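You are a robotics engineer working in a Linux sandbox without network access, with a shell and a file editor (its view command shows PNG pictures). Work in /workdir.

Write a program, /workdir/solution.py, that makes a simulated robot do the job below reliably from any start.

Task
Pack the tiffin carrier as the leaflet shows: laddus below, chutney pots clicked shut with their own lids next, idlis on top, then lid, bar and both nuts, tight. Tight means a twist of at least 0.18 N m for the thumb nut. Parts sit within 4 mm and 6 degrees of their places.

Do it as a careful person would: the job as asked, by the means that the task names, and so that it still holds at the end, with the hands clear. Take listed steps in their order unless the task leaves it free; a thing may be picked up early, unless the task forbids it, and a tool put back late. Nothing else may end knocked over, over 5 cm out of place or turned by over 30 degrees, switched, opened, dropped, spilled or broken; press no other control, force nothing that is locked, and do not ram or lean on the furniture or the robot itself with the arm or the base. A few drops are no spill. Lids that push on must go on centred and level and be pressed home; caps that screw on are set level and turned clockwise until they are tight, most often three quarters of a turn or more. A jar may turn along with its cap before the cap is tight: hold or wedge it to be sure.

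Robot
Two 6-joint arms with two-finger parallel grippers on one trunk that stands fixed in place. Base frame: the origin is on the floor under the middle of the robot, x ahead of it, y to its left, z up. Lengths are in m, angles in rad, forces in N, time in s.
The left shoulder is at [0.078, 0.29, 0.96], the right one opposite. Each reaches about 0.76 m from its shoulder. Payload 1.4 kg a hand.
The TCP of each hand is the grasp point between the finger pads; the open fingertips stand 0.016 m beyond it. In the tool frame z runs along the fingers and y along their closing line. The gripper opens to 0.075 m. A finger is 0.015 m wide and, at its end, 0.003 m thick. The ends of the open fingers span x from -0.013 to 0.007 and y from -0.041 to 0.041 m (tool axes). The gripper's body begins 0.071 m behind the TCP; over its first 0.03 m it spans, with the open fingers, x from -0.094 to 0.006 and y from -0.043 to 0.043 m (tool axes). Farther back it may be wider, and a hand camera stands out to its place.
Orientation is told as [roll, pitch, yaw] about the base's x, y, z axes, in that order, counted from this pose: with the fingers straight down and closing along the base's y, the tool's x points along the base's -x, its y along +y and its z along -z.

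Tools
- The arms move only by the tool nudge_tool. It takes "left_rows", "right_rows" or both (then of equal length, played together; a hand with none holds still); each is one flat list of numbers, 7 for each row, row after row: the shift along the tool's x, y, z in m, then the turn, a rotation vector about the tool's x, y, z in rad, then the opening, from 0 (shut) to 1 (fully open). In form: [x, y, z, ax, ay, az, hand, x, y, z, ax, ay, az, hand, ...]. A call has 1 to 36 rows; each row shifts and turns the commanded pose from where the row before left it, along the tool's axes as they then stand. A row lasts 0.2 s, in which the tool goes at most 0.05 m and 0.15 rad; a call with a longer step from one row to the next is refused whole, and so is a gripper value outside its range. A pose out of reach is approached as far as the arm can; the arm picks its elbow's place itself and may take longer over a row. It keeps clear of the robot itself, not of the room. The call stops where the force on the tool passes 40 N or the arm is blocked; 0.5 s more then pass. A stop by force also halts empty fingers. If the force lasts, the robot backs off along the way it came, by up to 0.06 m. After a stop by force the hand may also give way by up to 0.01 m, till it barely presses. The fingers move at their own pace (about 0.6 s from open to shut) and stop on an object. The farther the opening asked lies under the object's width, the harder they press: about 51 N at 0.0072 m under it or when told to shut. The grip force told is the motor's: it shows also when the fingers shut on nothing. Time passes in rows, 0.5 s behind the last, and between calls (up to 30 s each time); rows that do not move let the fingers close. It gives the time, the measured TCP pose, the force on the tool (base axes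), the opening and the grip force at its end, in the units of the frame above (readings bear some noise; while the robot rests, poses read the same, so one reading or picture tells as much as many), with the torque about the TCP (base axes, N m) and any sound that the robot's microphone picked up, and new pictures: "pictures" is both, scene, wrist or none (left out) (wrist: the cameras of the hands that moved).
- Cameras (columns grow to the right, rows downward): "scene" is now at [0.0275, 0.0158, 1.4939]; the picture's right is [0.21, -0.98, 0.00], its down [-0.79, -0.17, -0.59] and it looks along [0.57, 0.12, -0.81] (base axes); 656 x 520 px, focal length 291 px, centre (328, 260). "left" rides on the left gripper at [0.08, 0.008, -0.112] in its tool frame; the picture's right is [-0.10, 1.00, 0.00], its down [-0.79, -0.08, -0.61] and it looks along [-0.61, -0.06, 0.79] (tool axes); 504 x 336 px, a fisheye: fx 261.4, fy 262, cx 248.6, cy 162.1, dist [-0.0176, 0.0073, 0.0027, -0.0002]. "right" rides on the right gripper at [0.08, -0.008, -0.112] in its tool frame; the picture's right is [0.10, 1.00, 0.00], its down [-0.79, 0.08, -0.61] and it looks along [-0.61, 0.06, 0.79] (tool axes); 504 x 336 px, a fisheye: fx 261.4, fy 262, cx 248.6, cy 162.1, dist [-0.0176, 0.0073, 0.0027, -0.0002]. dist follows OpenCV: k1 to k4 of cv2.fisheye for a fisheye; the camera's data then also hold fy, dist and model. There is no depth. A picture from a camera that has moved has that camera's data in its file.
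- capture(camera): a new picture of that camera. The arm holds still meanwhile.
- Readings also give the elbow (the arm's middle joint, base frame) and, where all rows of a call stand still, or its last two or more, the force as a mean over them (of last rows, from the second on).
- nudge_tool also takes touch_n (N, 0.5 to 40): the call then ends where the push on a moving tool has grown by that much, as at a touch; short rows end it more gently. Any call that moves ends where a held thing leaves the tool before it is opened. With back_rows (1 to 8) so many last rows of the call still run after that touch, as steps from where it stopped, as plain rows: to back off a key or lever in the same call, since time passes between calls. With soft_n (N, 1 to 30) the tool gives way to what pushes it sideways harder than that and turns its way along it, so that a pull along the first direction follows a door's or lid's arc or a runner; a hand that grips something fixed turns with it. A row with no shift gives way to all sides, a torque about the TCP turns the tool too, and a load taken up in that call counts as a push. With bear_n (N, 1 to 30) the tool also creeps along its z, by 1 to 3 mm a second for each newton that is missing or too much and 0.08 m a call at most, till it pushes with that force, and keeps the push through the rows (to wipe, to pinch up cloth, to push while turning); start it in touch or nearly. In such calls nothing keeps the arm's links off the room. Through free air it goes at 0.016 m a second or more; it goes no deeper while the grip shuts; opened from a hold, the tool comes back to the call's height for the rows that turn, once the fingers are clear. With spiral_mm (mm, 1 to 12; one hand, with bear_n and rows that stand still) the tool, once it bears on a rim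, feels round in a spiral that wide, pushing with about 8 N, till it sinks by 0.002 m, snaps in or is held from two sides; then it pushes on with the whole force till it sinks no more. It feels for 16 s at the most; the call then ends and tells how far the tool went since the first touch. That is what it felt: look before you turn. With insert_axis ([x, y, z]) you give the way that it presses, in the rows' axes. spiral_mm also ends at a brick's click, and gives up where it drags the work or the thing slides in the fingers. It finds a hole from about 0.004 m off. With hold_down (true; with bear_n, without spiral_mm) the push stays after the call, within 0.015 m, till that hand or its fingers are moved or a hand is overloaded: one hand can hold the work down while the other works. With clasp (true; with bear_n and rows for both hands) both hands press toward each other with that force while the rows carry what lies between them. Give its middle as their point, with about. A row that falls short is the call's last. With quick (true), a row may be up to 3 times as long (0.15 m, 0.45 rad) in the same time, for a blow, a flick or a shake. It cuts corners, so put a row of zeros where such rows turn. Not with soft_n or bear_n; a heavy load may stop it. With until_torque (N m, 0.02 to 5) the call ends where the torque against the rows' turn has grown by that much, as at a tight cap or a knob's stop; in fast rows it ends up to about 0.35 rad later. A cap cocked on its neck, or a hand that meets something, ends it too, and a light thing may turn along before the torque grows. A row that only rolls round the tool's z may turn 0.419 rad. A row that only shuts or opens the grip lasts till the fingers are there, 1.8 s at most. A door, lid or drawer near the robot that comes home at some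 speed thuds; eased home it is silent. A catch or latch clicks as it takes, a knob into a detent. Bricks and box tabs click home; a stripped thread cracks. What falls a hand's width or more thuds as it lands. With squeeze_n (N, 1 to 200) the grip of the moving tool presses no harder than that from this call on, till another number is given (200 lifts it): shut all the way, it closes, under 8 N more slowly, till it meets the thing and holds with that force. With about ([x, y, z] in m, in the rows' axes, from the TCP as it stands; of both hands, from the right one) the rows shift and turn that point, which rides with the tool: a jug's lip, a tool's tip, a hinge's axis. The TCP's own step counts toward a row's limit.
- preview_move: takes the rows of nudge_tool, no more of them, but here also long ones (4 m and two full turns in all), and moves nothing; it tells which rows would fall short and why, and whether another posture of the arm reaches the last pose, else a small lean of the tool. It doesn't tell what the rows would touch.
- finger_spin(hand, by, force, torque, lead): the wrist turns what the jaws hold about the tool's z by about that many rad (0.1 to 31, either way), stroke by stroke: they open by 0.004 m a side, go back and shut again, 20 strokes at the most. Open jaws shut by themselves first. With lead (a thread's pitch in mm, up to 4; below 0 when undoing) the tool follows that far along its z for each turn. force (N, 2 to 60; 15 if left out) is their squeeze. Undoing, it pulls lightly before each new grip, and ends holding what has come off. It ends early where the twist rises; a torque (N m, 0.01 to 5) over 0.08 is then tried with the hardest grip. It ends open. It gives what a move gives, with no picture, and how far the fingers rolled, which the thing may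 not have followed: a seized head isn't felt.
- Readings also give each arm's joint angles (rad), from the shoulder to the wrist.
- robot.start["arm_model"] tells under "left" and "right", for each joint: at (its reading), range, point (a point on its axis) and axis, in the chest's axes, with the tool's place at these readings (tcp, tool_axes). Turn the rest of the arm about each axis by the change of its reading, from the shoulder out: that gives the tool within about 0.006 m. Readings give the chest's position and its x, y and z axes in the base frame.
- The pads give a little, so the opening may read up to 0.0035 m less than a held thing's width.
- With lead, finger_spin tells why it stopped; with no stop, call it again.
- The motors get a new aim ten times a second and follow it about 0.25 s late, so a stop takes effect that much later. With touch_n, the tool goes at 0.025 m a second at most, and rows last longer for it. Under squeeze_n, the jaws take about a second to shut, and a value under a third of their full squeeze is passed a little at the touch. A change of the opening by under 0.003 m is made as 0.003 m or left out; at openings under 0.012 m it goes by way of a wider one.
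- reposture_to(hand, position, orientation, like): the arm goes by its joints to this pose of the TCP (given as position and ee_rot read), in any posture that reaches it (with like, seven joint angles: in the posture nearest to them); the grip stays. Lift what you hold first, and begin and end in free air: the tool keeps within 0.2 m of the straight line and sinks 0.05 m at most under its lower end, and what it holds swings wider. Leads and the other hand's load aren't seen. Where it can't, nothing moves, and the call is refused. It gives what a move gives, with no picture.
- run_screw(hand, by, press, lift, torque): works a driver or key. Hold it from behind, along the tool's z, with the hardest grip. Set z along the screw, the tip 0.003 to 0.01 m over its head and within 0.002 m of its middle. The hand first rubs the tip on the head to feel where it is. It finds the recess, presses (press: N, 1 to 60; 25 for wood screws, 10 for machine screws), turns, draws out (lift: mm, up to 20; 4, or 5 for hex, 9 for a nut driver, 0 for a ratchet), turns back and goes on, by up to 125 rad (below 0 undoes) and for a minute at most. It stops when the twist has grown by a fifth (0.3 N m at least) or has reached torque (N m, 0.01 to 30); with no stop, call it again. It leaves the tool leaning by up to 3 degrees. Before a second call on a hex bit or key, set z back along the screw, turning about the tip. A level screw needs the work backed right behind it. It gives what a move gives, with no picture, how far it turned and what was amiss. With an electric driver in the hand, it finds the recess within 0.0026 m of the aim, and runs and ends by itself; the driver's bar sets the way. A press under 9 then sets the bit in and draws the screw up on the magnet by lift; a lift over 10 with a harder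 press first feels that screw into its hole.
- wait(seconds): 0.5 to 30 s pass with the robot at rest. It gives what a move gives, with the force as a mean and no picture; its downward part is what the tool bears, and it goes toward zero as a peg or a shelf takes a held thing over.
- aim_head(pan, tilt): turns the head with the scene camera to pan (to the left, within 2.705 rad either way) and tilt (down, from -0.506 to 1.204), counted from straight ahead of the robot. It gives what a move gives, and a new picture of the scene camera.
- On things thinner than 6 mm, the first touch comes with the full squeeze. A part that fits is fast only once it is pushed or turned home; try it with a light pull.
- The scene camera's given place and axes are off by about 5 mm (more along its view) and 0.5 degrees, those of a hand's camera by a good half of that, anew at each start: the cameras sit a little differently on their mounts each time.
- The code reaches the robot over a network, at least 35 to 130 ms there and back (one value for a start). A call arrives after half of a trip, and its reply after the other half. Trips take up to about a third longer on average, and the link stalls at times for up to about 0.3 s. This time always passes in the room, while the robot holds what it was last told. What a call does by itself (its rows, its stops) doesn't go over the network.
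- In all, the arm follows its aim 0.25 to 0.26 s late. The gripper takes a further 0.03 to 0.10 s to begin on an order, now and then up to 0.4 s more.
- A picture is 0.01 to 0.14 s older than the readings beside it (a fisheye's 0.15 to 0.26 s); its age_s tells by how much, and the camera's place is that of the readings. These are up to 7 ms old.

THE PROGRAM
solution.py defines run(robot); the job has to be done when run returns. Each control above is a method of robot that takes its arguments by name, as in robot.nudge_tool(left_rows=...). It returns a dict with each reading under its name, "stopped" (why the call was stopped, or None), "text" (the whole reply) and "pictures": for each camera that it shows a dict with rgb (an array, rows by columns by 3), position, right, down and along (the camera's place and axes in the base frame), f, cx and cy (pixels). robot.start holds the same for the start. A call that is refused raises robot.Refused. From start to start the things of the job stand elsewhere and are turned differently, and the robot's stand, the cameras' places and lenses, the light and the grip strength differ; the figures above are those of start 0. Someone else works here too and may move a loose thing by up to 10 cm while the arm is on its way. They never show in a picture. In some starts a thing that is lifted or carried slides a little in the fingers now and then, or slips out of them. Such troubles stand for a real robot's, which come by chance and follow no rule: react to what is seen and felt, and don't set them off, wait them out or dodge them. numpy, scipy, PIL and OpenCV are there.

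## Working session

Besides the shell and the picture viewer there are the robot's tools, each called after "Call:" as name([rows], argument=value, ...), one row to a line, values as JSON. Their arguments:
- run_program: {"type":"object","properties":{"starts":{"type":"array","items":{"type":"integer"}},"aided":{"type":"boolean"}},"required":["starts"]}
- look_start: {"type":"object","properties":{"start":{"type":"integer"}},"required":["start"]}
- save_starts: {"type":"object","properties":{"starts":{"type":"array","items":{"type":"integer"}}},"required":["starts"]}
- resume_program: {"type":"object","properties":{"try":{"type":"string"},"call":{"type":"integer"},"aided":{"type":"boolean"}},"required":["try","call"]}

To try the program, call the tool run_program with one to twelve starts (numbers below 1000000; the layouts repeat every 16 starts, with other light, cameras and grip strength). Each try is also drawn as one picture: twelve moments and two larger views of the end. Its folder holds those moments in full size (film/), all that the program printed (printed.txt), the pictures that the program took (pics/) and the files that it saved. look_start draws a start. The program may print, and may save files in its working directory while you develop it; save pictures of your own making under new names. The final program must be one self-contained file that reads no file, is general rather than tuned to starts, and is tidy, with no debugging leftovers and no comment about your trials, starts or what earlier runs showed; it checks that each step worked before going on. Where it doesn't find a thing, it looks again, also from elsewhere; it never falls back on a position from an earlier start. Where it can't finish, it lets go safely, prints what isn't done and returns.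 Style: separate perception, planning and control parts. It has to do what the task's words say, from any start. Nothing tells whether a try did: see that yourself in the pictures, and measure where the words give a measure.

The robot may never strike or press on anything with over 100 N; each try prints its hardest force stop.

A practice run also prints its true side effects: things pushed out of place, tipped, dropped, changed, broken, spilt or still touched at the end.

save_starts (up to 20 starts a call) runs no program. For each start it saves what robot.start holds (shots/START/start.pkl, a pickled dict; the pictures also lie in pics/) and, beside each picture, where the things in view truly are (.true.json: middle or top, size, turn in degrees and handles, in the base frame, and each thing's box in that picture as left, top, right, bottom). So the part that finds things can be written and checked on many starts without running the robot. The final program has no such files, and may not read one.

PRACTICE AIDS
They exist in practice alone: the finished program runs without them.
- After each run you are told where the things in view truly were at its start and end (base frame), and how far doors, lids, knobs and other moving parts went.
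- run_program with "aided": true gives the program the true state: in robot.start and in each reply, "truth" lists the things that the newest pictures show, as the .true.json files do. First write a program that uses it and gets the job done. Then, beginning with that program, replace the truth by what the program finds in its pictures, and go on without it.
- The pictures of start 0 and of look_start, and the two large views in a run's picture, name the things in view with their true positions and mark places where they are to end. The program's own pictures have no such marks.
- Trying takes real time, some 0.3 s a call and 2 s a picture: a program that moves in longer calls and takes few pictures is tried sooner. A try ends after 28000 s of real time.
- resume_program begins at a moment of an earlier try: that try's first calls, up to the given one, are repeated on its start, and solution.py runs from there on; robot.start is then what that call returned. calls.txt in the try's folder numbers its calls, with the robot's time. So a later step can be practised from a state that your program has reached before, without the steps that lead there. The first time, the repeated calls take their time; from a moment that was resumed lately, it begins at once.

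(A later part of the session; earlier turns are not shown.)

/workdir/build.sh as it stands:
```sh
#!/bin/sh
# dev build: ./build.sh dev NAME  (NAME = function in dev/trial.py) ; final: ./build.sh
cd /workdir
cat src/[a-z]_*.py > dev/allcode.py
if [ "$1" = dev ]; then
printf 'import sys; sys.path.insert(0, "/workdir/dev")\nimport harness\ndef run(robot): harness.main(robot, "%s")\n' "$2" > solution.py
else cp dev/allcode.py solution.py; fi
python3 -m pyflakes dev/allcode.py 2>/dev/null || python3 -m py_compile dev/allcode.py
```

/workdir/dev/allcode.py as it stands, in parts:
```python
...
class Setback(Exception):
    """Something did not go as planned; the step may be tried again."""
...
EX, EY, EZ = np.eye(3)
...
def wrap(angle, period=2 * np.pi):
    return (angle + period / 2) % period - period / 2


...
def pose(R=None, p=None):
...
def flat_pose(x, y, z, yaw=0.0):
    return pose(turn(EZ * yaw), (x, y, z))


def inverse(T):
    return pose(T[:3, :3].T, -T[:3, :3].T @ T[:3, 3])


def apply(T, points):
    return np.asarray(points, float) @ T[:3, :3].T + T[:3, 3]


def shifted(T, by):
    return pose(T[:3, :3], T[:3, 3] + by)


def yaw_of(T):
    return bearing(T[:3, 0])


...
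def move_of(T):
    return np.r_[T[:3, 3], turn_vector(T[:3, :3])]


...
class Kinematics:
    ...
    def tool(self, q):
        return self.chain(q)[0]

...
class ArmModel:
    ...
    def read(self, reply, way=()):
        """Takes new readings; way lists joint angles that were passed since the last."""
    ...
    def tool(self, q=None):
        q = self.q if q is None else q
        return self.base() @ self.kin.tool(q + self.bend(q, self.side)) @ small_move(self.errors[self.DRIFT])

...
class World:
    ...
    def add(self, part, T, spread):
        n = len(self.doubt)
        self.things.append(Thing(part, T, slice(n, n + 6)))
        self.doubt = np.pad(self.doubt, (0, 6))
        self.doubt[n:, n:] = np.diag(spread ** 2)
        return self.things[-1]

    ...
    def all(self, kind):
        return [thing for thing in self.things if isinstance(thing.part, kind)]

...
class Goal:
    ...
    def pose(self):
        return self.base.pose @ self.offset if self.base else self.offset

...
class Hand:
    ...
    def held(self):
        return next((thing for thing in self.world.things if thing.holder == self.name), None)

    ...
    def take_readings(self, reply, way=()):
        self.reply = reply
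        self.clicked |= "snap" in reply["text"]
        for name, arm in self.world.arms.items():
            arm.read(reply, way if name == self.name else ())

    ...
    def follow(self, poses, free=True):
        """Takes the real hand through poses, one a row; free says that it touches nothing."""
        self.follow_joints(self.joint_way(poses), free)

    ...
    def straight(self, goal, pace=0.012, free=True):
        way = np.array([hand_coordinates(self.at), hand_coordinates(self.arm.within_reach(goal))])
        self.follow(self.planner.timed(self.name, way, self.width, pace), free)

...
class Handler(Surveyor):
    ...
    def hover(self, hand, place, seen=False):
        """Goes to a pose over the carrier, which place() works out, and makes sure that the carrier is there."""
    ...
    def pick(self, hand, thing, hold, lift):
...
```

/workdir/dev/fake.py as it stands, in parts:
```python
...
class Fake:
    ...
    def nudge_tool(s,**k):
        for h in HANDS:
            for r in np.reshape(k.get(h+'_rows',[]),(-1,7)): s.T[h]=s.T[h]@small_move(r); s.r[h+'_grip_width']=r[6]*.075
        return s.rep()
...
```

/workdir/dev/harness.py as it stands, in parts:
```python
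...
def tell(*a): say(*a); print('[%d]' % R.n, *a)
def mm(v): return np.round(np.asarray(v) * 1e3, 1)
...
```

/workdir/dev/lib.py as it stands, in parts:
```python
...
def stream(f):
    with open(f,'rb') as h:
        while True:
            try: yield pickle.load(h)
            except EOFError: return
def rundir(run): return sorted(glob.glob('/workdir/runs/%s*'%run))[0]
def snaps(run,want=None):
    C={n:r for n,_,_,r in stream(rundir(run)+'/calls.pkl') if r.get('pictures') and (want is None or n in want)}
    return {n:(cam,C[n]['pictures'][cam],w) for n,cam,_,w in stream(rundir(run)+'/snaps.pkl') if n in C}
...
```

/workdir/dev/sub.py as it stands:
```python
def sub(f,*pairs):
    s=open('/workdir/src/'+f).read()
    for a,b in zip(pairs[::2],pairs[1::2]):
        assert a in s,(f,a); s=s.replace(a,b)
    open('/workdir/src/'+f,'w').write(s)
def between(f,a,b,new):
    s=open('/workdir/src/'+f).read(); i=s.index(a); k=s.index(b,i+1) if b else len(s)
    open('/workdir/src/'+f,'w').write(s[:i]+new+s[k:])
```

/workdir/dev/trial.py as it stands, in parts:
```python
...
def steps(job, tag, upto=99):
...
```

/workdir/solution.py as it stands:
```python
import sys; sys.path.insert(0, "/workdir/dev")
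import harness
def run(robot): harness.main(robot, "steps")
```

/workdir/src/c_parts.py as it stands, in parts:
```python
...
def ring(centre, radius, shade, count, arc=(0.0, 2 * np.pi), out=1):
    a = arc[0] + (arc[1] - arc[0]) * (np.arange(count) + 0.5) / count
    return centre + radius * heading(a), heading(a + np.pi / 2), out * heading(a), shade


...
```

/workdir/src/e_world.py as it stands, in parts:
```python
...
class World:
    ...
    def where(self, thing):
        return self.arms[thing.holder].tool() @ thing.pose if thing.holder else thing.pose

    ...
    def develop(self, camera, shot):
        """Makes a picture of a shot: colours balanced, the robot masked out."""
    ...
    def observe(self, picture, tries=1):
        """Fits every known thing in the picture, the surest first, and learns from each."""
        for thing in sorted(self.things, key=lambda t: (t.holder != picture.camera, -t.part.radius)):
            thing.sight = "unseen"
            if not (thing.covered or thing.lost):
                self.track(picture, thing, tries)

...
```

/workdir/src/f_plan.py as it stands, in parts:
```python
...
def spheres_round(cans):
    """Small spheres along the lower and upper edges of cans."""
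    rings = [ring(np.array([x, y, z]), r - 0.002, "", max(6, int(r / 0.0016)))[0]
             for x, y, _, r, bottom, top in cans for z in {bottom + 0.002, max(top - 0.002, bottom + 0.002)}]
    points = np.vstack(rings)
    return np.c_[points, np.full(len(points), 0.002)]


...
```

View /workdir/dev/v.png

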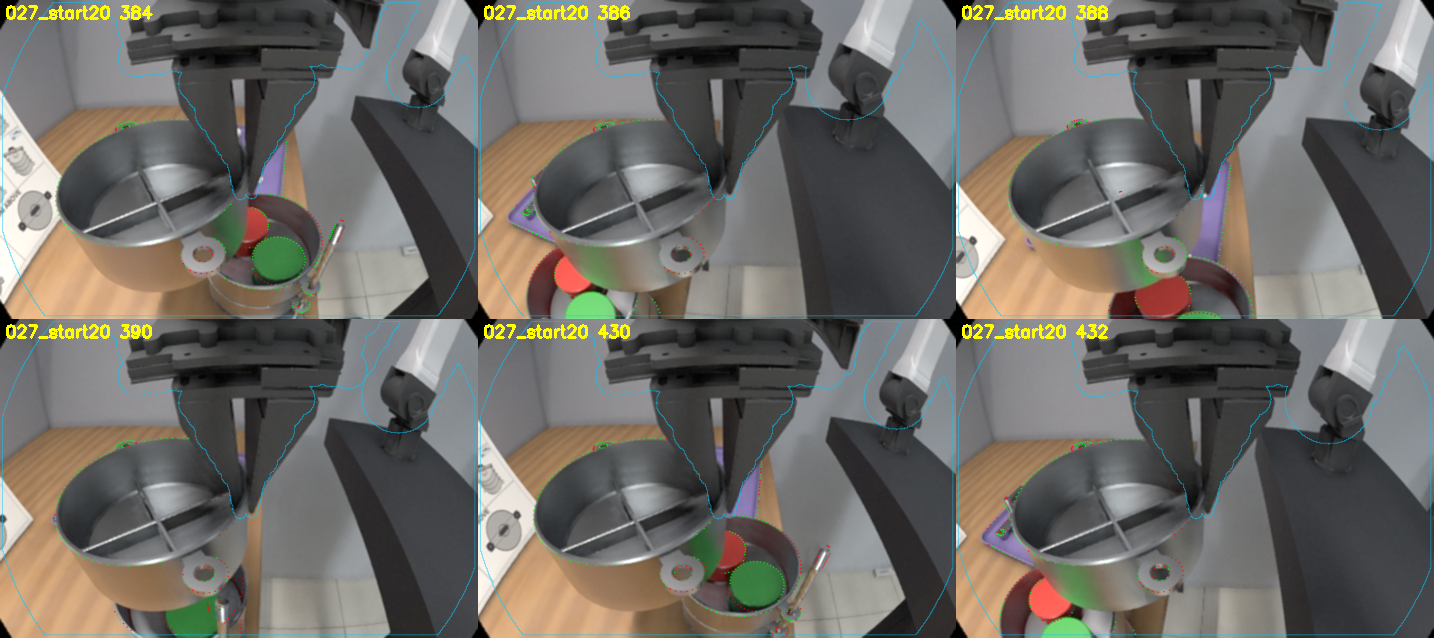

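```bash
cd /workdir && export OMP_NUM_THREADS=1 OPENBLAS_NUM_THREADS=1 && python3 - <<'E'
import sys; sys.path.insert(0,'/workdir/dev')
from sub import *
between('f_plan.py','def spheres_round(cans):','def distance_to_cans','''def spheres_round(cans):
    """Small spheres along the upper edges of cans and over their undersides."""
    circles = []
    for x, y, inner, outer, bottom, top in cans:
        circles += [(x, y, bottom + 0.002, r) for r in np.arange(outer - 0.002, inner - 0.001, -0.012)]
        circles += [(x, y, top - 0.002, outer - 0.002)] * (top > bottom + 0.004)
    points = np.vstack([ring(np.array([x, y, z]), r, "", max(6, int((r + 0.002) / 0.0016)))[0] for x, y, z, r in circles])
    return np.c_[points, np.full(len(points), 0.002)]


''')
E
./build.sh dev steps; sed -n '/^def spheres_round/,/^def with_berth/p' src/f_plan.py | head -16; cat > dev/entry.py <<'E'
exec(open('/workdir/dev/lib.py').read())
run,a,b=sys.argv[1],int(sys.argv[2]),int(sys.argv[3])
C={n:r for n,_,_,r in stream(rundir(run)+'/calls.pkl') if r.get('pictures') and a<=n<=b}
F=None
for n,cam,_,w in stream(rundir(run)+'/snaps.pkl'):
    if n not in C: continue
    p=w.develop(cam,C[n]['pictures'][cam]); w.observe(p,2)
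    t=[t for t in w.things if t.holder]
    if not t: continue
    t=t[0]; f=w.all(Frame)[0]; d=move_of(inverse(f.pose)@w.where(t)); d[5]=wrap(yaw_of(w.where(t))-yaw_of(f.pose),np.pi)
    h=apply(inverse(f.pose)@w.where(t),EZ*t.part.height/2)
    tr=C[n]['truth']; fr=[x for x in tr if x['name']=='tiffin frame']
    if fr: F=flat_pose(*fr[0]['centre'][:2],.74,yaw_of(f.pose)+wrap(np.radians(fr[0]['yaw'])-yaw_of(f.pose),np.pi))
    x=min(tr,key=lambda x:np.linalg.norm(np.array(x['centre'])-apply(w.where(t),EZ*t.part.height/2)))
    print(n,'est',(h*1e3).round(1),'yaw %.1f'%np.degrees(d[5]),'| true',x['name'],(apply(inverse(F),x['centre'])*1e3).round(1) if F is not None else '', 'yaw %.1f'%wrap(x['yaw']-np.degrees(yaw_of(F)),180) if F is not None else '',x['tilt'],'view',(inverse(f.pose)@w.arms[cam].tool())[:2,0].round(1))
E
python3 dev/entry.py 027_start19 363 424
```

```text
def spheres_round(cans):
    """Small spheres along the upper edges of cans and over their undersides."""
    circles = []
    for x, y, inner, outer, bottom, top in cans:
        circles += [(x, y, bottom + 0.002, r) for r in np.arange(outer - 0.002, inner - 0.001, -0.012)]
        circles += [(x, y, top - 0.002, outer - 0.002)] * (top > bottom + 0.004)
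    points = np.vstack([ring(np.array([x, y, z]), r, "", max(6, int((r + 0.002) / 0.0016)))[0] for x, y, z, r in circles])
    return np.c_[points, np.full(len(points), 0.002)]


def distance_to_cans(spheres, cans):
    """Least gap between each set of spheres and the cans, which count as standing on the table."""
    flat = np.float32(spheres.reshape(-1, 4))
    gaps = np.full(len(flat), AMPLE_ROOM, np.float32)
    index = np.arange(len(flat))
    x, y, z, r = flat.T
366 est [  57.5 -342.6   63.5] yaw 1.3 | true divided tin [  50.3 -347.7   64. ] yaw 0.0 1 view [ 0.8 -0.5]
368 est [ -9.6 -82.3 185.9] yaw -1.1 | true divided tin [ -8.3 -83.1 187. ] yaw -1.0 1 view [ 0.8 -0.5]
370 est [ 16.1  75.9 190.2] yaw -0.5 | true divided tin [ 18.2  76.1 191. ] yaw -1.0 0 view [ 0.8 -0.5]
372 est [ -0.6   0.8 179.4] yaw -0.1 | true divided tin [  1.3   1.5 180. ] yaw -1.0 0 view [ 0.8 -0.5]
374 est [  0.4   0.2 167.5] yaw -0.0 | true divided tin [  2.2  -0.5 168. ] yaw -1.0 0 view [ 0.8 -0.5]
377 est [ -1.3   0.1 167.9] yaw 0.1 | true divided tin [ -0.  -0. 169.] yaw -1.0 0 view [ 0.8 -0.5]
379 est [ -1.2   0.1 167.9] yaw 0.1 | true divided tin [ -0.  -0. 169.] yaw -1.0 0 view [ 0.8 -0.5]
381 est [ -0.9  -0.1 159.5] yaw 0.4 | true divided tin [  1.4   0.1 161. ] yaw -1.0 1 view [ 0.8 -0.5]
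383 est [ -1.1   0.5 159.4] yaw 0.4 | true divided tin [  1.4   0.1 161. ] yaw -1.0 1 view [ 0.8 -0.5]
386 est [ -0.1   0.7 170.1] yaw -0.3 | true divided tin [  2.1   0.9 171. ] yaw -1.0 0 view [ 0.8 -0.5]
390 est [  0.7  -0.2 169.1] yaw -0.0 | true divided tin [  2.2  -0.5 170. ] yaw -1.0 0 view [ 0.8 -0.5]
392 est [  0.2   0.1 161.7] yaw -0.1 | true divided tin [  2.2  -0.5 163. ] yaw -1.0 1 view [ 0.8 -0.5]
395 est [  0.7  -1.  169.6] yaw 0.1 | true divided tin [  2.2  -0.5 171. ] yaw -1.0 0 view [ 0.8 -0.5]
398 est [  1.9  -0.6 168.3] yaw -0.4 | true divided tin [  3.6  -0.4 169. ] yaw -1.0 0 view [ 0.8 -0.5]
400 est [  1.    0.1 163. ] yaw -0.5 | true divided tin [  2.2  -0.5 164. ] yaw -1.0 1 view [ 0.8 -0.5]
403 est [  1.3  -1.3 165.7] yaw -0.2 | true divided tin [  2.3  -1.9 166. ] yaw -1.0 0 view [ 0.8 -0.5]
408 est [  1.6  -1.2 167.1] yaw 0.3 | true divided tin [  3.6  -0.4 167. ] yaw -1.0 0 view [ 0.8 -0.5]
410 est [  0.5  -0.4 162.6] yaw -0.0 | true divided tin [  2.2  -0.5 164. ] yaw -1.0 0 view [ 0.8 -0.5]
414 est [-13.4 -77.6 190.8] yaw -0.6 | true divided tin [-12.3 -78.4 192. ] yaw -1.0 1 view [ 0.8 -0.5]
416 est [  1.1  -0.8 177.1] yaw -0.0 | true divided tin [  2.4  -3.3 178. ] yaw 0.0 0 view [ 0.8 -0.5]
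418 est [  0.   -0.  167.7] yaw -0.0 | true divided tin [  0.9  -2.1 169. ] yaw 0.0 0 view [ 0.8 -0.5]
420 est [  0.3   0.  155.8] yaw 0.1 | true divided tin [  1.5  -1.3 157. ] yaw 0.0 1 view [ 0.8 -0.5]
422 est [  0.2   0.1 130.3] yaw 0.1 | true divided tin [  1.4   0.1 131. ] yaw -1.0 1 view [ 0.8 -0.5]
```

```bash
cd /workdir && for s in 18 19 20 21 23 24 32; do echo == $s; sed -n '/STEP 26/,$p' runs/027_start$s/log.txt | awk '/twist [-0-9]/ && !/spin/ {if ($4!=idle) {printf "\n  idle %s:", $4; idle=$4}; printf " %d", $3*100}' ; echo; done; cat runs/027_start18/printed.txt | tail -8 | cut -c1-600; ls runs/027_start18
```

```text
== 18

  idle 0.14: 28 31 32 23 31 32 32 30 34 36 34 34 36 39 31 37 37 36 31 39 37 39 37 40 39 40 37 40 44 43 36 43 41 43 37 43 45 42 44
  idle 0.11: 36 48 52
== 19

  idle 0.12: 26 39 40 41 40 40 45 42
  idle 0.13: 28 31 36 32 32 34 33 31 33 32 35 33 39 33 32 38 37 36 34 37 34 36 39 36 37 36 39 38 36 44 39 38 39 42 45 40 42 41 46 44 36 53 60
== 20

  idle 0.14: 30 40 38 41 43 41 43 43 43 46 45
  idle 0.13: 24 28 28 33 31 30 32 31 34 28 32 36 31 30 34 36 31 39 36 36 35 37 38 35 35 38 36 37 36 38 41 39 40 38 41 37 37 39 40 39 41 42 40 40 35 38 34 35 30 36
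  idle 0.12: 31 44 42 41 38 36 36 33 42 45 41 43
  idle 0.14: 37 38 40 28 34 43 48 47
== 21

  idle 0.14: 30 41 47 49
  idle 0.10: 27 30 31 31 31 30 28 31 38 31 34 31 32 34 36 33 30 33 36 34 35 35 34 35 34 32 35 40 36 35 38 36 37 37 37 38 34 38 38 38 41 41
  idle 0.15: 33 46 48
== 23

  idle 0.13: 36 49 48 26 36 33 32 32 33 36 36 35 37 37 33 38 37 36 36 37 39 36 35 35 36 39 40 40 38 39 41 44 42 41 43 43 42 43 41 43
  idle 0.14: 41 56 60
== 24

  idle 0.12: 33 40 41 38 40 43 45
  idle 0.11: 26 31 26 27 31 34 31 27 31 31 31 30 38 30 36 34 31 34 37 31 28 34 34 36 33 34 34 34 30 37 37 36 33 38 39 36 40 40 42 43
  idle 0.14: 36 45 46
== 32

  idle 0.22: 38 40 39 38 40 42 37 41 43 38 43 44 48 42 43 47 44 51 51 47 48 46 52 47 49 50 55 56
  idle 0.12: 31 46 44
[93] the left hand finds no clear way
[288] the red pot does not go all the way down
ALL DONE
frame [364. -18.] -51.0| tin(1,0,z9,y0) tin(0,0,z54,y0) tin(1,1,z99,y0) lid(0,0,z144,y0) bar(1,-1,z151,y0) nut(69,1,z167,y-15) nut(-70,-0,z167,y41)
calls 906 clock 2017.2 real 2723 cpu 136
calls.pkl
calls.txt
ck_0005.pkl
ck_0040.pkl
ck_0064.pkl
ck_0084.pkl
ck_0119.pkl
ck_0143.pkl
ck_0164.pkl
ck_0189.pkl
ck_0210.pkl
ck_0249.pkl
ck_0270.pkl
ck_0302.pkl
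ck_0331.pkl
ck_0365.pkl
ck_0394.pkl
ck_0416.pkl
ck_0439.pkl
ck_0461.pkl
ck_0483.pkl
ck_0511.pkl
ck_0539.pkl
ck_0647.pkl
ck_0768.pkl
ck_0777.pkl
ck_0796.pkl
ck_0897.pkl
film
film.png
log.txt
moves.pkl
pics
printed.txt
snaps.pkl
solution.py
start.pkl
```

```bash
cd /workdir; python3 - <<'E'
import pickle,sys
sys.path.insert(0,'/workdir/dev')
from lib import *
last=None
for n,name,kw,r in stream(rundir('027_start18')+'/calls.pkl'):
    if r.get('truth'): last=r['truth']
print([x for x in last if 'nut' in x['name']])
E
```

```text
[{'name': 'thumb nut', 'centre': [0.408, -0.071, 0.916], 'size': [0.026, 0.026, 0.018], 'yaw': -66.0, 'tilt': 0, 'foot_top_z': [0.907, 0.925]}, {'name': 'thumb nut', 'centre': [0.32, 0.036, 0.916], 'size': [0.026, 0.026, 0.018], 'yaw': -10.0, 'tilt': 0, 'foot_top_z': [0.907, 0.925]}]
```

```bash
cd /workdir && cat src/a_geometry.py src/b_arm.py; cat build.sh
```

```text
import cv2
import numpy as np
from scipy import ndimage
from scipy.spatial.transform import Rotation


class Setback(Exception):
    """Something did not go as planned; the step may be tried again."""


class Missing(Setback):
    """A thing is not where it was thought to be."""

    def __init__(self, thing):
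        super().__init__(f"the {thing} is not to be seen")
        self.thing = thing


class Stopped(Setback):
    """The robot ended a move early."""


# =====================================================================================
# Geometry helpers. A pose is a 4 x 4 matrix; lengths are in m, angles in rad.
# =====================================================================================

EX, EY, EZ = np.eye(3)
FINGERS_DOWN = np.diag([-1.0, 1.0, -1.0])


def unit(v):
    v = np.asarray(v, float)
    return v / (np.linalg.norm(v, axis=-1, keepdims=True) + 1e-12)


def wrap(angle, period=2 * np.pi):
    return (angle + period / 2) % period - period / 2


def heading(angle):
    angle = np.asarray(angle, float)
    return np.stack([np.cos(angle), np.sin(angle), np.zeros_like(angle)], -1)


def bearing(v):
    return float(np.arctan2(v[1], v[0]))


def skew(v):
    return np.array([[0.0, -v[2], v[1]], [v[2], 0.0, -v[0]], [-v[1], v[0], 0.0]])


def turn(vector):
    """Rotation matrix of a rotation vector."""
    return cv2.Rodrigues(np.asarray(vector, float).reshape(3, 1))[0]


def turn_vector(R):
    """Rotation vector of a rotation matrix."""
    s = np.array([R[2, 1] - R[1, 2], R[0, 2] - R[2, 0], R[1, 0] - R[0, 1]]) / 2
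    sine, cosine = np.linalg.norm(s), (R[0, 0] + R[1, 1] + R[2, 2] - 1) / 2
    if cosine < -0.9:
        return Rotation.from_matrix(R).as_rotvec()
    return s * (np.arctan2(sine, cosine) / sine) if sine > 1e-9 else s


def orthonormal(M):
    U, _, V = np.linalg.svd(M)
    return U @ V


def pose(R=None, p=None):
    T = np.eye(4)
    if R is not None:
        T[:3, :3] = R
    if p is not None:
        T[:3, 3] = p
    return T


def flat_pose(x, y, z, yaw=0.0):
    return pose(turn(EZ * yaw), (x, y, z))


def inverse(T):
    return pose(T[:3, :3].T, -T[:3, :3].T @ T[:3, 3])


def apply(T, points):
    return np.asarray(points, float) @ T[:3, :3].T + T[:3, 3]


def shifted(T, by):
    return pose(T[:3, :3], T[:3, 3] + by)


def yaw_of(T):
    return bearing(T[:3, 0])


def lean_of(T):
    return float(np.arccos(np.clip(T[2, 2], -1, 1)))


def small_move(x):
    """Pose of a small move, given as shift and rotation vector."""
    return pose(turn(x[3:6]), x[:3])


def move_of(T):
    return np.r_[T[:3, 3], turn_vector(T[:3, :3])]


def adjoint(T):
    """Carries a small move from the frame T into its parent frame."""
    A = np.zeros((6, 6))
    A[:3, :3] = A[3:, 3:] = T[:3, :3]
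    A[:3, 3:] = skew(T[:3, 3]) @ T[:3, :3]
    return A


def blend(A, B, t):
    return pose(A[:3, :3] @ turn(t * turn_vector(A[:3, :3].T @ B[:3, :3])), A[:3, 3] + t * (B[:3, 3] - A[:3, 3]))


def gap(A, B):
    """Distance and angle between two poses."""
    return (float(np.linalg.norm(A[:3, 3] - B[:3, 3])),
            float(np.linalg.norm(turn_vector(A[:3, :3].T @ B[:3, :3]))))


def turned_about(T, point, vector):
    R = turn(vector)
    return pose(R, point - R @ point) @ T


def about(axis, angles):
    """Stack of rotations about one of the coordinate axes."""
    angles = np.asarray(angles, float)
    R = np.zeros(angles.shape + (3, 3))
    i, j = (axis + 1) % 3, (axis + 2) % 3
    R[..., axis, axis] = 1
    R[..., i, i] = R[..., j, j] = np.cos(angles)
    R[..., j, i] = np.sin(angles)
    R[..., i, j] = -R[..., j, i]
    return R


def hand_pose(c):
    """Hand poses from rows of x, y, z, roll, pitch, yaw; at zero angles the fingers point down."""
    c = np.asarray(c, float)
    T = np.zeros(c.shape[:-1] + (4, 4))
    T[..., :3, :3] = about(2, c[..., 5]) @ about(1, c[..., 4]) @ about(0, c[..., 3]) @ FINGERS_DOWN
    T[..., :3, 3] = c[..., :3]
    T[..., 3, 3] = 1
    return T


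def hand_coordinates(T):
    return np.r_[T[:3, 3], Rotation.from_matrix(T[:3, :3] @ FINGERS_DOWN).as_euler("xyz")]


def grid(*axes):
    """All combinations of the given values, one in each row."""
    return np.stack(np.meshgrid(*axes, indexing="ij"), -1).reshape(-1, len(axes)).astype(float)


# =====================================================================================
# Arm model: ideal kinematics, and the errors that lie between readings and real hand.
# =====================================================================================

JOINT_SLOTS = [0, 1, 3, 4, 5, 6]
MAX_OPENING = 0.075
LEAST_SLACK = 0.035     # nearer to its end, a joint does not follow its aim
FULL_SQUEEZE, LIGHT_SQUEEZE, SOFT_SQUEEZE = 200, 12, 3
FINGERTIP = np.array([[0.007, 0.0, 0.016], [-0.008, 0.0, 0.016]])


def read_pose(reply, hand):
    return hand_pose([*reply[hand + "_position"], *reply[hand + "_ee_rot"]])


def camera_pose(shot):
    axes = np.array([shot["right"], shot["down"], shot["along"]], float).T
    return pose(orthonormal(axes), shot["position"])


def finger_spheres():
    """Spheres (x, y, z, radius) that fill the finger on the tool's +y side when it is shut."""
    spheres = []
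    for z in (14.5, 11, 7, 3, -2, -7, -12, -18, -25, -33, -42, -54):
        r = np.interp(z, (-65, -50, -12, 16), (11, 10.5, 3, 1.5))
        back = np.interp(z, (-45, -32, 16), (-88, -55, -8)) + 1.2 * r
        count = int((7.5 - r - back) / max(5, 1.3 * r)) + 2
        spheres += [(x, r, z, r) for x in np.linspace(back, 7.5 - r, count)]
    spheres += [(x, 17, -60, 5) for x in np.linspace(-84, 4, 12)]
    return np.array(spheres) / 1000


FINGER = finger_spheres()
PALM = np.vstack([grid(np.linspace(-78, -10, 5), np.linspace(-29, 29, 4), [-82], [17]),
                  grid(np.linspace(-88, 0, 12), [-39, 39], [-72, -94], [6]),
                  grid([-88, 0], np.linspace(-32, 32, 9), [-72, -94], [6]),
                  grid([-44], [0], [-110, -130, -150], [31])]) / 1000
CAMERA_BOOM = np.vstack([grid(np.linspace(-10, 65, 7), [0], [-126], [10]), [[85, 0, -122, 23]]]) / 1000


def hand_spheres(opening):
    """The gripper and its camera, in the tool frame."""
    finger = FINGER + [0, opening / 2, 0, 0]
    return np.vstack([finger, finger * [1, -1, 1, 1], PALM, CAMERA_BOOM])


def carried(T, spheres):
    """Spheres after a move by a pose, or by each of a stack of poses."""
    centres = spheres[:, :3] @ np.swapaxes(T[..., :3, :3], -1, -2) + T[..., None, :3, 3]
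    return np.concatenate([centres, np.broadcast_to(spheres[:, 3:], centres.shape[:-1] + (1,))], -1)


class Kinematics:
    """Closed-form kinematics of a yaw-pitch-pitch-pitch-yaw-roll arm; works on stacks."""

    def __init__(self, start, hand):
        model = start["arm_model"][hand]
        chest = np.array(start["chest position"], float)
        points = np.array(model["point"])[JOINT_SLOTS] + chest
        axes = unit(np.array(model["axis"])[JOINT_SLOTS])
        tool = pose(orthonormal(np.array(model["tool_axes"]).T), np.array(model["tcp"]) + chest)
        self.limits = np.array(model["range"])[JOINT_SLOTS]
        self.shoulder = np.r_[points[0, :2], points[1, 2]]
        wrist = points[4] + axes[4] * ((points[5] - points[4]) @ axes[4])
        self.links = [np.linalg.norm(b - a) for a, b in
                      zip([self.shoulder, *points[1:4]], [*points[1:4], wrist])]
        self.wrist = apply(inverse(tool), wrist) * [1, 0, 1]
        self.sign, self.zero = np.ones(6), np.zeros(6)
        ideal = self.solve(tool)
        self.sign = np.sign((self.chain(ideal)[2] * axes).sum(1))
        self.zero = ideal - self.sign * np.array(model["at"])[JOINT_SLOTS]

    def chain(self, q):
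        """Tool pose, and a point and the direction of each joint's axis."""
        c = np.asarray(q) * self.sign + self.zero
        swing = about(2, c[..., 0])
        upper, fore, wrist = (swing @ about(1, c[..., 1:k].sum(-1)) for k in (2, 3, 4))
        p1 = self.shoulder + self.links[0] * swing[..., 0]
        p2 = p1 + self.links[1] * upper[..., 2]
        p3 = p2 + self.links[2] * fore[..., 0]
        p4 = p3 - self.links[3] * wrist[..., 2]
        R = wrist @ about(0, c[..., 4]) @ about(2, c[..., 5])
        T = np.zeros(c.shape[:-1] + (4, 4))
        T[..., :3, :3] = R @ FINGERS_DOWN
        T[..., :3, 3] = p4 - T[..., :3, :3] @ self.wrist
        T[..., 3, 3] = 1
        points = np.stack([0 * p1 + self.shoulder, p1, p2, p3, p4, p4], -2)
        axes = np.stack([swing[..., 2]] + [swing[..., 1]] * 3 + [wrist[..., 0], R[..., 2]], -2)
        return T, points, axes * self.sign[:, None]

    def tool(self, q):
        return self.chain(q)[0]

    def solve(self, T):
        """Joint angles for a tool pose; NaN where it is out of reach."""
        w = T[..., :3, 3] + T[..., :3, :3] @ self.wrist - self.shoulder
        c0 = np.arctan2(w[..., 1], w[..., 0])
        M = about(2, -c0) @ T[..., :3, :3] @ FINGERS_DOWN
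        c4 = np.arcsin(np.clip(-M[..., 1, 2], -1, 1))
        c5 = np.arctan2(M[..., 1, 0], M[..., 1, 1])
        pitch = np.arctan2(M[..., 0, 2], M[..., 2, 2])
        ahead = np.hypot(w[..., 0], w[..., 1]) - self.links[0] + self.links[3] * np.sin(pitch)
        up = w[..., 2] + self.links[3] * np.cos(pitch)
        a, b, d = self.links[1], self.links[2], np.hypot(ahead, up)
        with np.errstate(invalid="ignore"):
            c1 = np.arctan2(ahead, up) - np.arccos((a * a + d * d - b * b) / (2 * a * d))
        fore = np.arctan2(a * np.cos(c1) - up, ahead - a * np.sin(c1))
        c = np.stack([c0, c1, fore - c1, pitch - fore, c4, c5], -1)
        return (c - self.zero) * self.sign

    def slack(self, q):
        """Least distance of any joint from its end, the stretched elbow included."""
        room = np.minimum(q - self.limits[:, 0], self.limits[:, 1] - q).min(-1)
        bend = q[..., 2] * self.sign[2] + self.zero[2] + np.pi / 2
        return np.nan_to_num(np.minimum(room, (bend - 0.3) / 3), nan=-1.0)

    def weight_torques(self, q):
        """Rough torque of the links' weight about each joint."""
        T, P, A = self.chain(q)
        hand = T[..., :3, 3] + T[..., :3, :3] @ [-0.04, 0.0, -0.09]
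        middles = np.concatenate([(P[..., :5, :] + P[..., 1:, :]) / 2, hand[..., None, :]], -2)
        weights = 9.81 * np.array([0.0, 1.2, 1.0, 0.45, 0.4, 0.9])
        borne = np.triu(np.tile(weights, (6, 1)))
        lever = borne @ middles - borne.sum(1)[:, None] * P
        return (np.cross(lever, -EZ) * A).sum(-1)


class ArmModel:
    """Where the hand and its camera really are, given the readings and learnt errors."""

    OFFSET, BASE, SAG, PLAY, DRIFT, MOUNT = (slice(6 * i, 6 * i + 6) for i in range(6))
    USUAL = np.r_[np.zeros(12), 0.0, 0.0006, 0.0005, 0.005, 0.005, 0.0,
                  0.0025, 0.0, 0.0, 0.0005, 0.002, 0.001, np.zeros(12)]
    DRIFT_SPREAD = np.array([0.0005] * 3 + [0.0016] * 3)
    SPREAD = np.r_[0.015, 0.02, 0.02, 0.05, 0.04, 0.05,
                   0.012, 0.008, 0.008, 0.015, 0.025, 0.015,
                   0.0, 0.001, 0.0015, 0.005, 0.005, 0.0,
                   0.0015, 0.0005, 0.0005, 0.001, 0.001, 0.001,
                   DRIFT_SPREAD,
                   0.003, 0.003, 0.003, 0.004, 0.004, 0.004]

    def __init__(self, start, hand):
        self.hand = hand
        self.kin = Kinematics(start, hand)
        self.errors = self.USUAL.copy()
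        self.side = np.zeros(6)
        self.q = np.array(start[hand + "_joint angles"])[JOINT_SLOTS]
        self.read(start)
        self.stated_mount = inverse(read_pose(start, hand)) @ camera_pose(start["pictures"][hand])

    def read(self, reply, way=()):
        """Takes new readings; way lists joint angles that were passed since the last."""
        q = np.array(reply[self.hand + "_joint angles"])[JOINT_SLOTS]
        T, P, A = self.kin.chain(q)
        told = read_pose(reply, self.hand)
        J = np.vstack([np.cross(A, T[:3, 3] - P).T / 1e-4, A.T / 4e-4, np.eye(6) / 8e-4])
        miss = np.r_[(told[:3, 3] - T[:3, 3]) / 1e-4, turn_vector(told[:3, :3] @ T[:3, :3].T) / 4e-4, np.zeros(6)]
        for passed in [*way, q + np.linalg.lstsq(J, miss, rcond=None)[0]]:
            self.side = self.side_after(self.side, passed - self.q)
            self.q = passed
        self.opening = float(reply[self.hand + "_grip_width"])

    def side_after(self, side, step):
        """Which flank of its play each joint lies on (-1 to 1) after a step."""
        return np.clip(side + step / np.maximum(self.errors[self.PLAY], 0.001), -1, 1)

    def base(self):
        at = pose(p=self.kin.shoulder)
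        return at @ small_move(self.errors[self.BASE]) @ inverse(at)

    def bend(self, q, side):
        e = self.errors
        return e[self.OFFSET] + e[self.SAG] * self.kin.weight_torques(q) - e[self.PLAY] * side

    def tool(self, q=None):
        q = self.q if q is None else q
        return self.base() @ self.kin.tool(q + self.bend(q, self.side)) @ small_move(self.errors[self.DRIFT])

    def mount(self):
        return self.stated_mount @ small_move(self.errors[self.MOUNT])

    def camera(self):
        return self.tool() @ self.mount()

    def solve(self, T, side=0.0):
        """Readings at which the real hand is at T."""
        links = self.kin.solve(inverse(self.base()) @ T @ inverse(small_move(self.errors[self.DRIFT])))
        return links - self.bend(links - self.errors[self.OFFSET], side)

    def slack(self, T):
        return self.kin.slack(self.solve(T))

    def within_reach(self, T):
        """A pose, leaned outward about the fingertips as far as the wrist needs to get there."""
        tips = apply(T, FINGERTIP.mean(0))
        axis, leans = heading(bearing(tips - self.kin.shoulder) - np.pi / 2), np.arange(0, 0.2, 0.01)
        leaned = np.array([turned_about(T, tips, axis * lean) for lean in leans])
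        return leaned[np.argmax(np.minimum(self.slack(leaned), LEAST_SLACK) - 0.2 * leans)]

    def link_spheres(self, q):
        """Spheres that fill the arm from its shoulder to its wrist."""
        P = apply(self.base(), self.kin.chain(q + self.errors[self.OFFSET])[1])
        ahead = unit(np.cross(P[..., 4, :] - P[..., 3, :], np.cross(P[..., 2, :] - P[..., 1, :],
                                                                    P[..., 3, :] - P[..., 2, :])))
        centres = [P[..., j, :] + t * (P[..., j + 1, :] - P[..., j, :]) for j in (1, 2) for t in np.arange(6) / 6]
        centres += [P[..., 3, :], P[..., 4, :], P[..., 4, :] + 0.045 * ahead]
        radii = np.array([0.055] * 7 + [0.045] * 6 + [0.038, 0.032])
        centres = np.stack(centres, -2)
        return np.concatenate([centres, np.broadcast_to(radii[:, None], centres.shape[:-1] + (1,))], -1)

    def spheres(self):
        return np.vstack([carried(self.tool(), hand_spheres(self.opening)), self.link_spheres(self.q)])

    def sensitivity(self):
        """How the real hand moves (base axes) with each of the errors."""
        _, P, A = self.kin.chain(self.q + self.bend(self.q, self.side))
        joints = adjoint(self.base()) @ np.vstack([np.cross(P, A).T, A.T])
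        return np.hstack([joints, adjoint(pose(p=self.kin.shoulder)), joints * self.kin.weight_torques(self.q),
                          -joints * self.side, adjoint(self.tool()), np.zeros((6, 6))])


#!/bin/sh
# dev build: ./build.sh dev NAME  (NAME = function in dev/trial.py) ; final: ./build.sh
cd /workdir
cat src/[a-z]_*.py > dev/allcode.py
if [ "$1" = dev ]; then
printf 'import sys; sys.path.insert(0, "/workdir/dev")\nimport harness\ndef run(robot): harness.main(robot, "%s")\n' "$2" > solution.py
else cp dev/allcode.py solution.py; fi
python3 -m pyflakes dev/allcode.py 2>/dev/null || python3 -m py_compile dev/allcode.py
```

```bash
cd /workdir && cat >> dev/trial.py <<'E'
DROPS = {41: 'lift', 42: 'way', 43: 'over', 44: 'way2'}
def inject(job, mode):
    """Dev only: opens the fingers for a moment, as a slip would."""
    rng = np.random.default_rng(len(mode)); had = set(); follow, pick, hover = Hand.follow, Handler.pick, Handler.hover
    def drop(hand):
        t = hand.held; had.add(t.part.name); tell('DROP', t, mm(job.world.where(t)[:3, 3] - [0, 0, .74]).round())
        for o in (min(hand.width + .012, .075), 0):
            r = hand.robot.nudge_tool(**{hand.name + '_rows': [0.] * 6 + [float(o / .075)]})
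        hand.take_readings(r); raise Setback('the %s slipped out (forced)' % t)
    def due(hand, names=None): return hand.held and hand.held.part.name not in had and (names is None or hand.held.part.name in names)
    def pick2(j, hand, *a):
        pick(j, hand, *a)
        if mode == 'lift' and due(hand): drop(hand)
    def follow2(h, poses, free=True):
        if mode[:3] == 'way' and due(h, None if mode == 'way' else ('green pot', 'red pot lid', 'idli', 'laddu', 'nut')) and len(poses) > 16:
            follow(h, poses[:int(len(poses) * rng.uniform(.25, .5))], free); drop(h)
        follow(h, poses, free)
    def hover2(j, hand, *a):
        hover(j, hand, *a)
        if mode == 'over' and due(hand, ('laddu', 'idli')):
            c = j.stack[-1].pose[:3, 3] - j.world.where(hand.held)[:3, 3]
            hand.straight(shifted(hand.at, [1.8 * c[0], 1.8 * c[1], 0.0] if hand.held.part.name == 'idli' else [.7 * c[0] + c[1], .7 * c[1] - c[0], 0])); drop(hand)
    Handler.pick, Hand.follow, Handler.hover = pick2, follow2, hover2
def batch(job, tag):
    mode = DROPS.get(int(os.getcwd().split('start')[-1]))
    if mode: inject(job, mode)
    steps(job, tag)
E
./build.sh dev batch
```

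```text
(no output)
```

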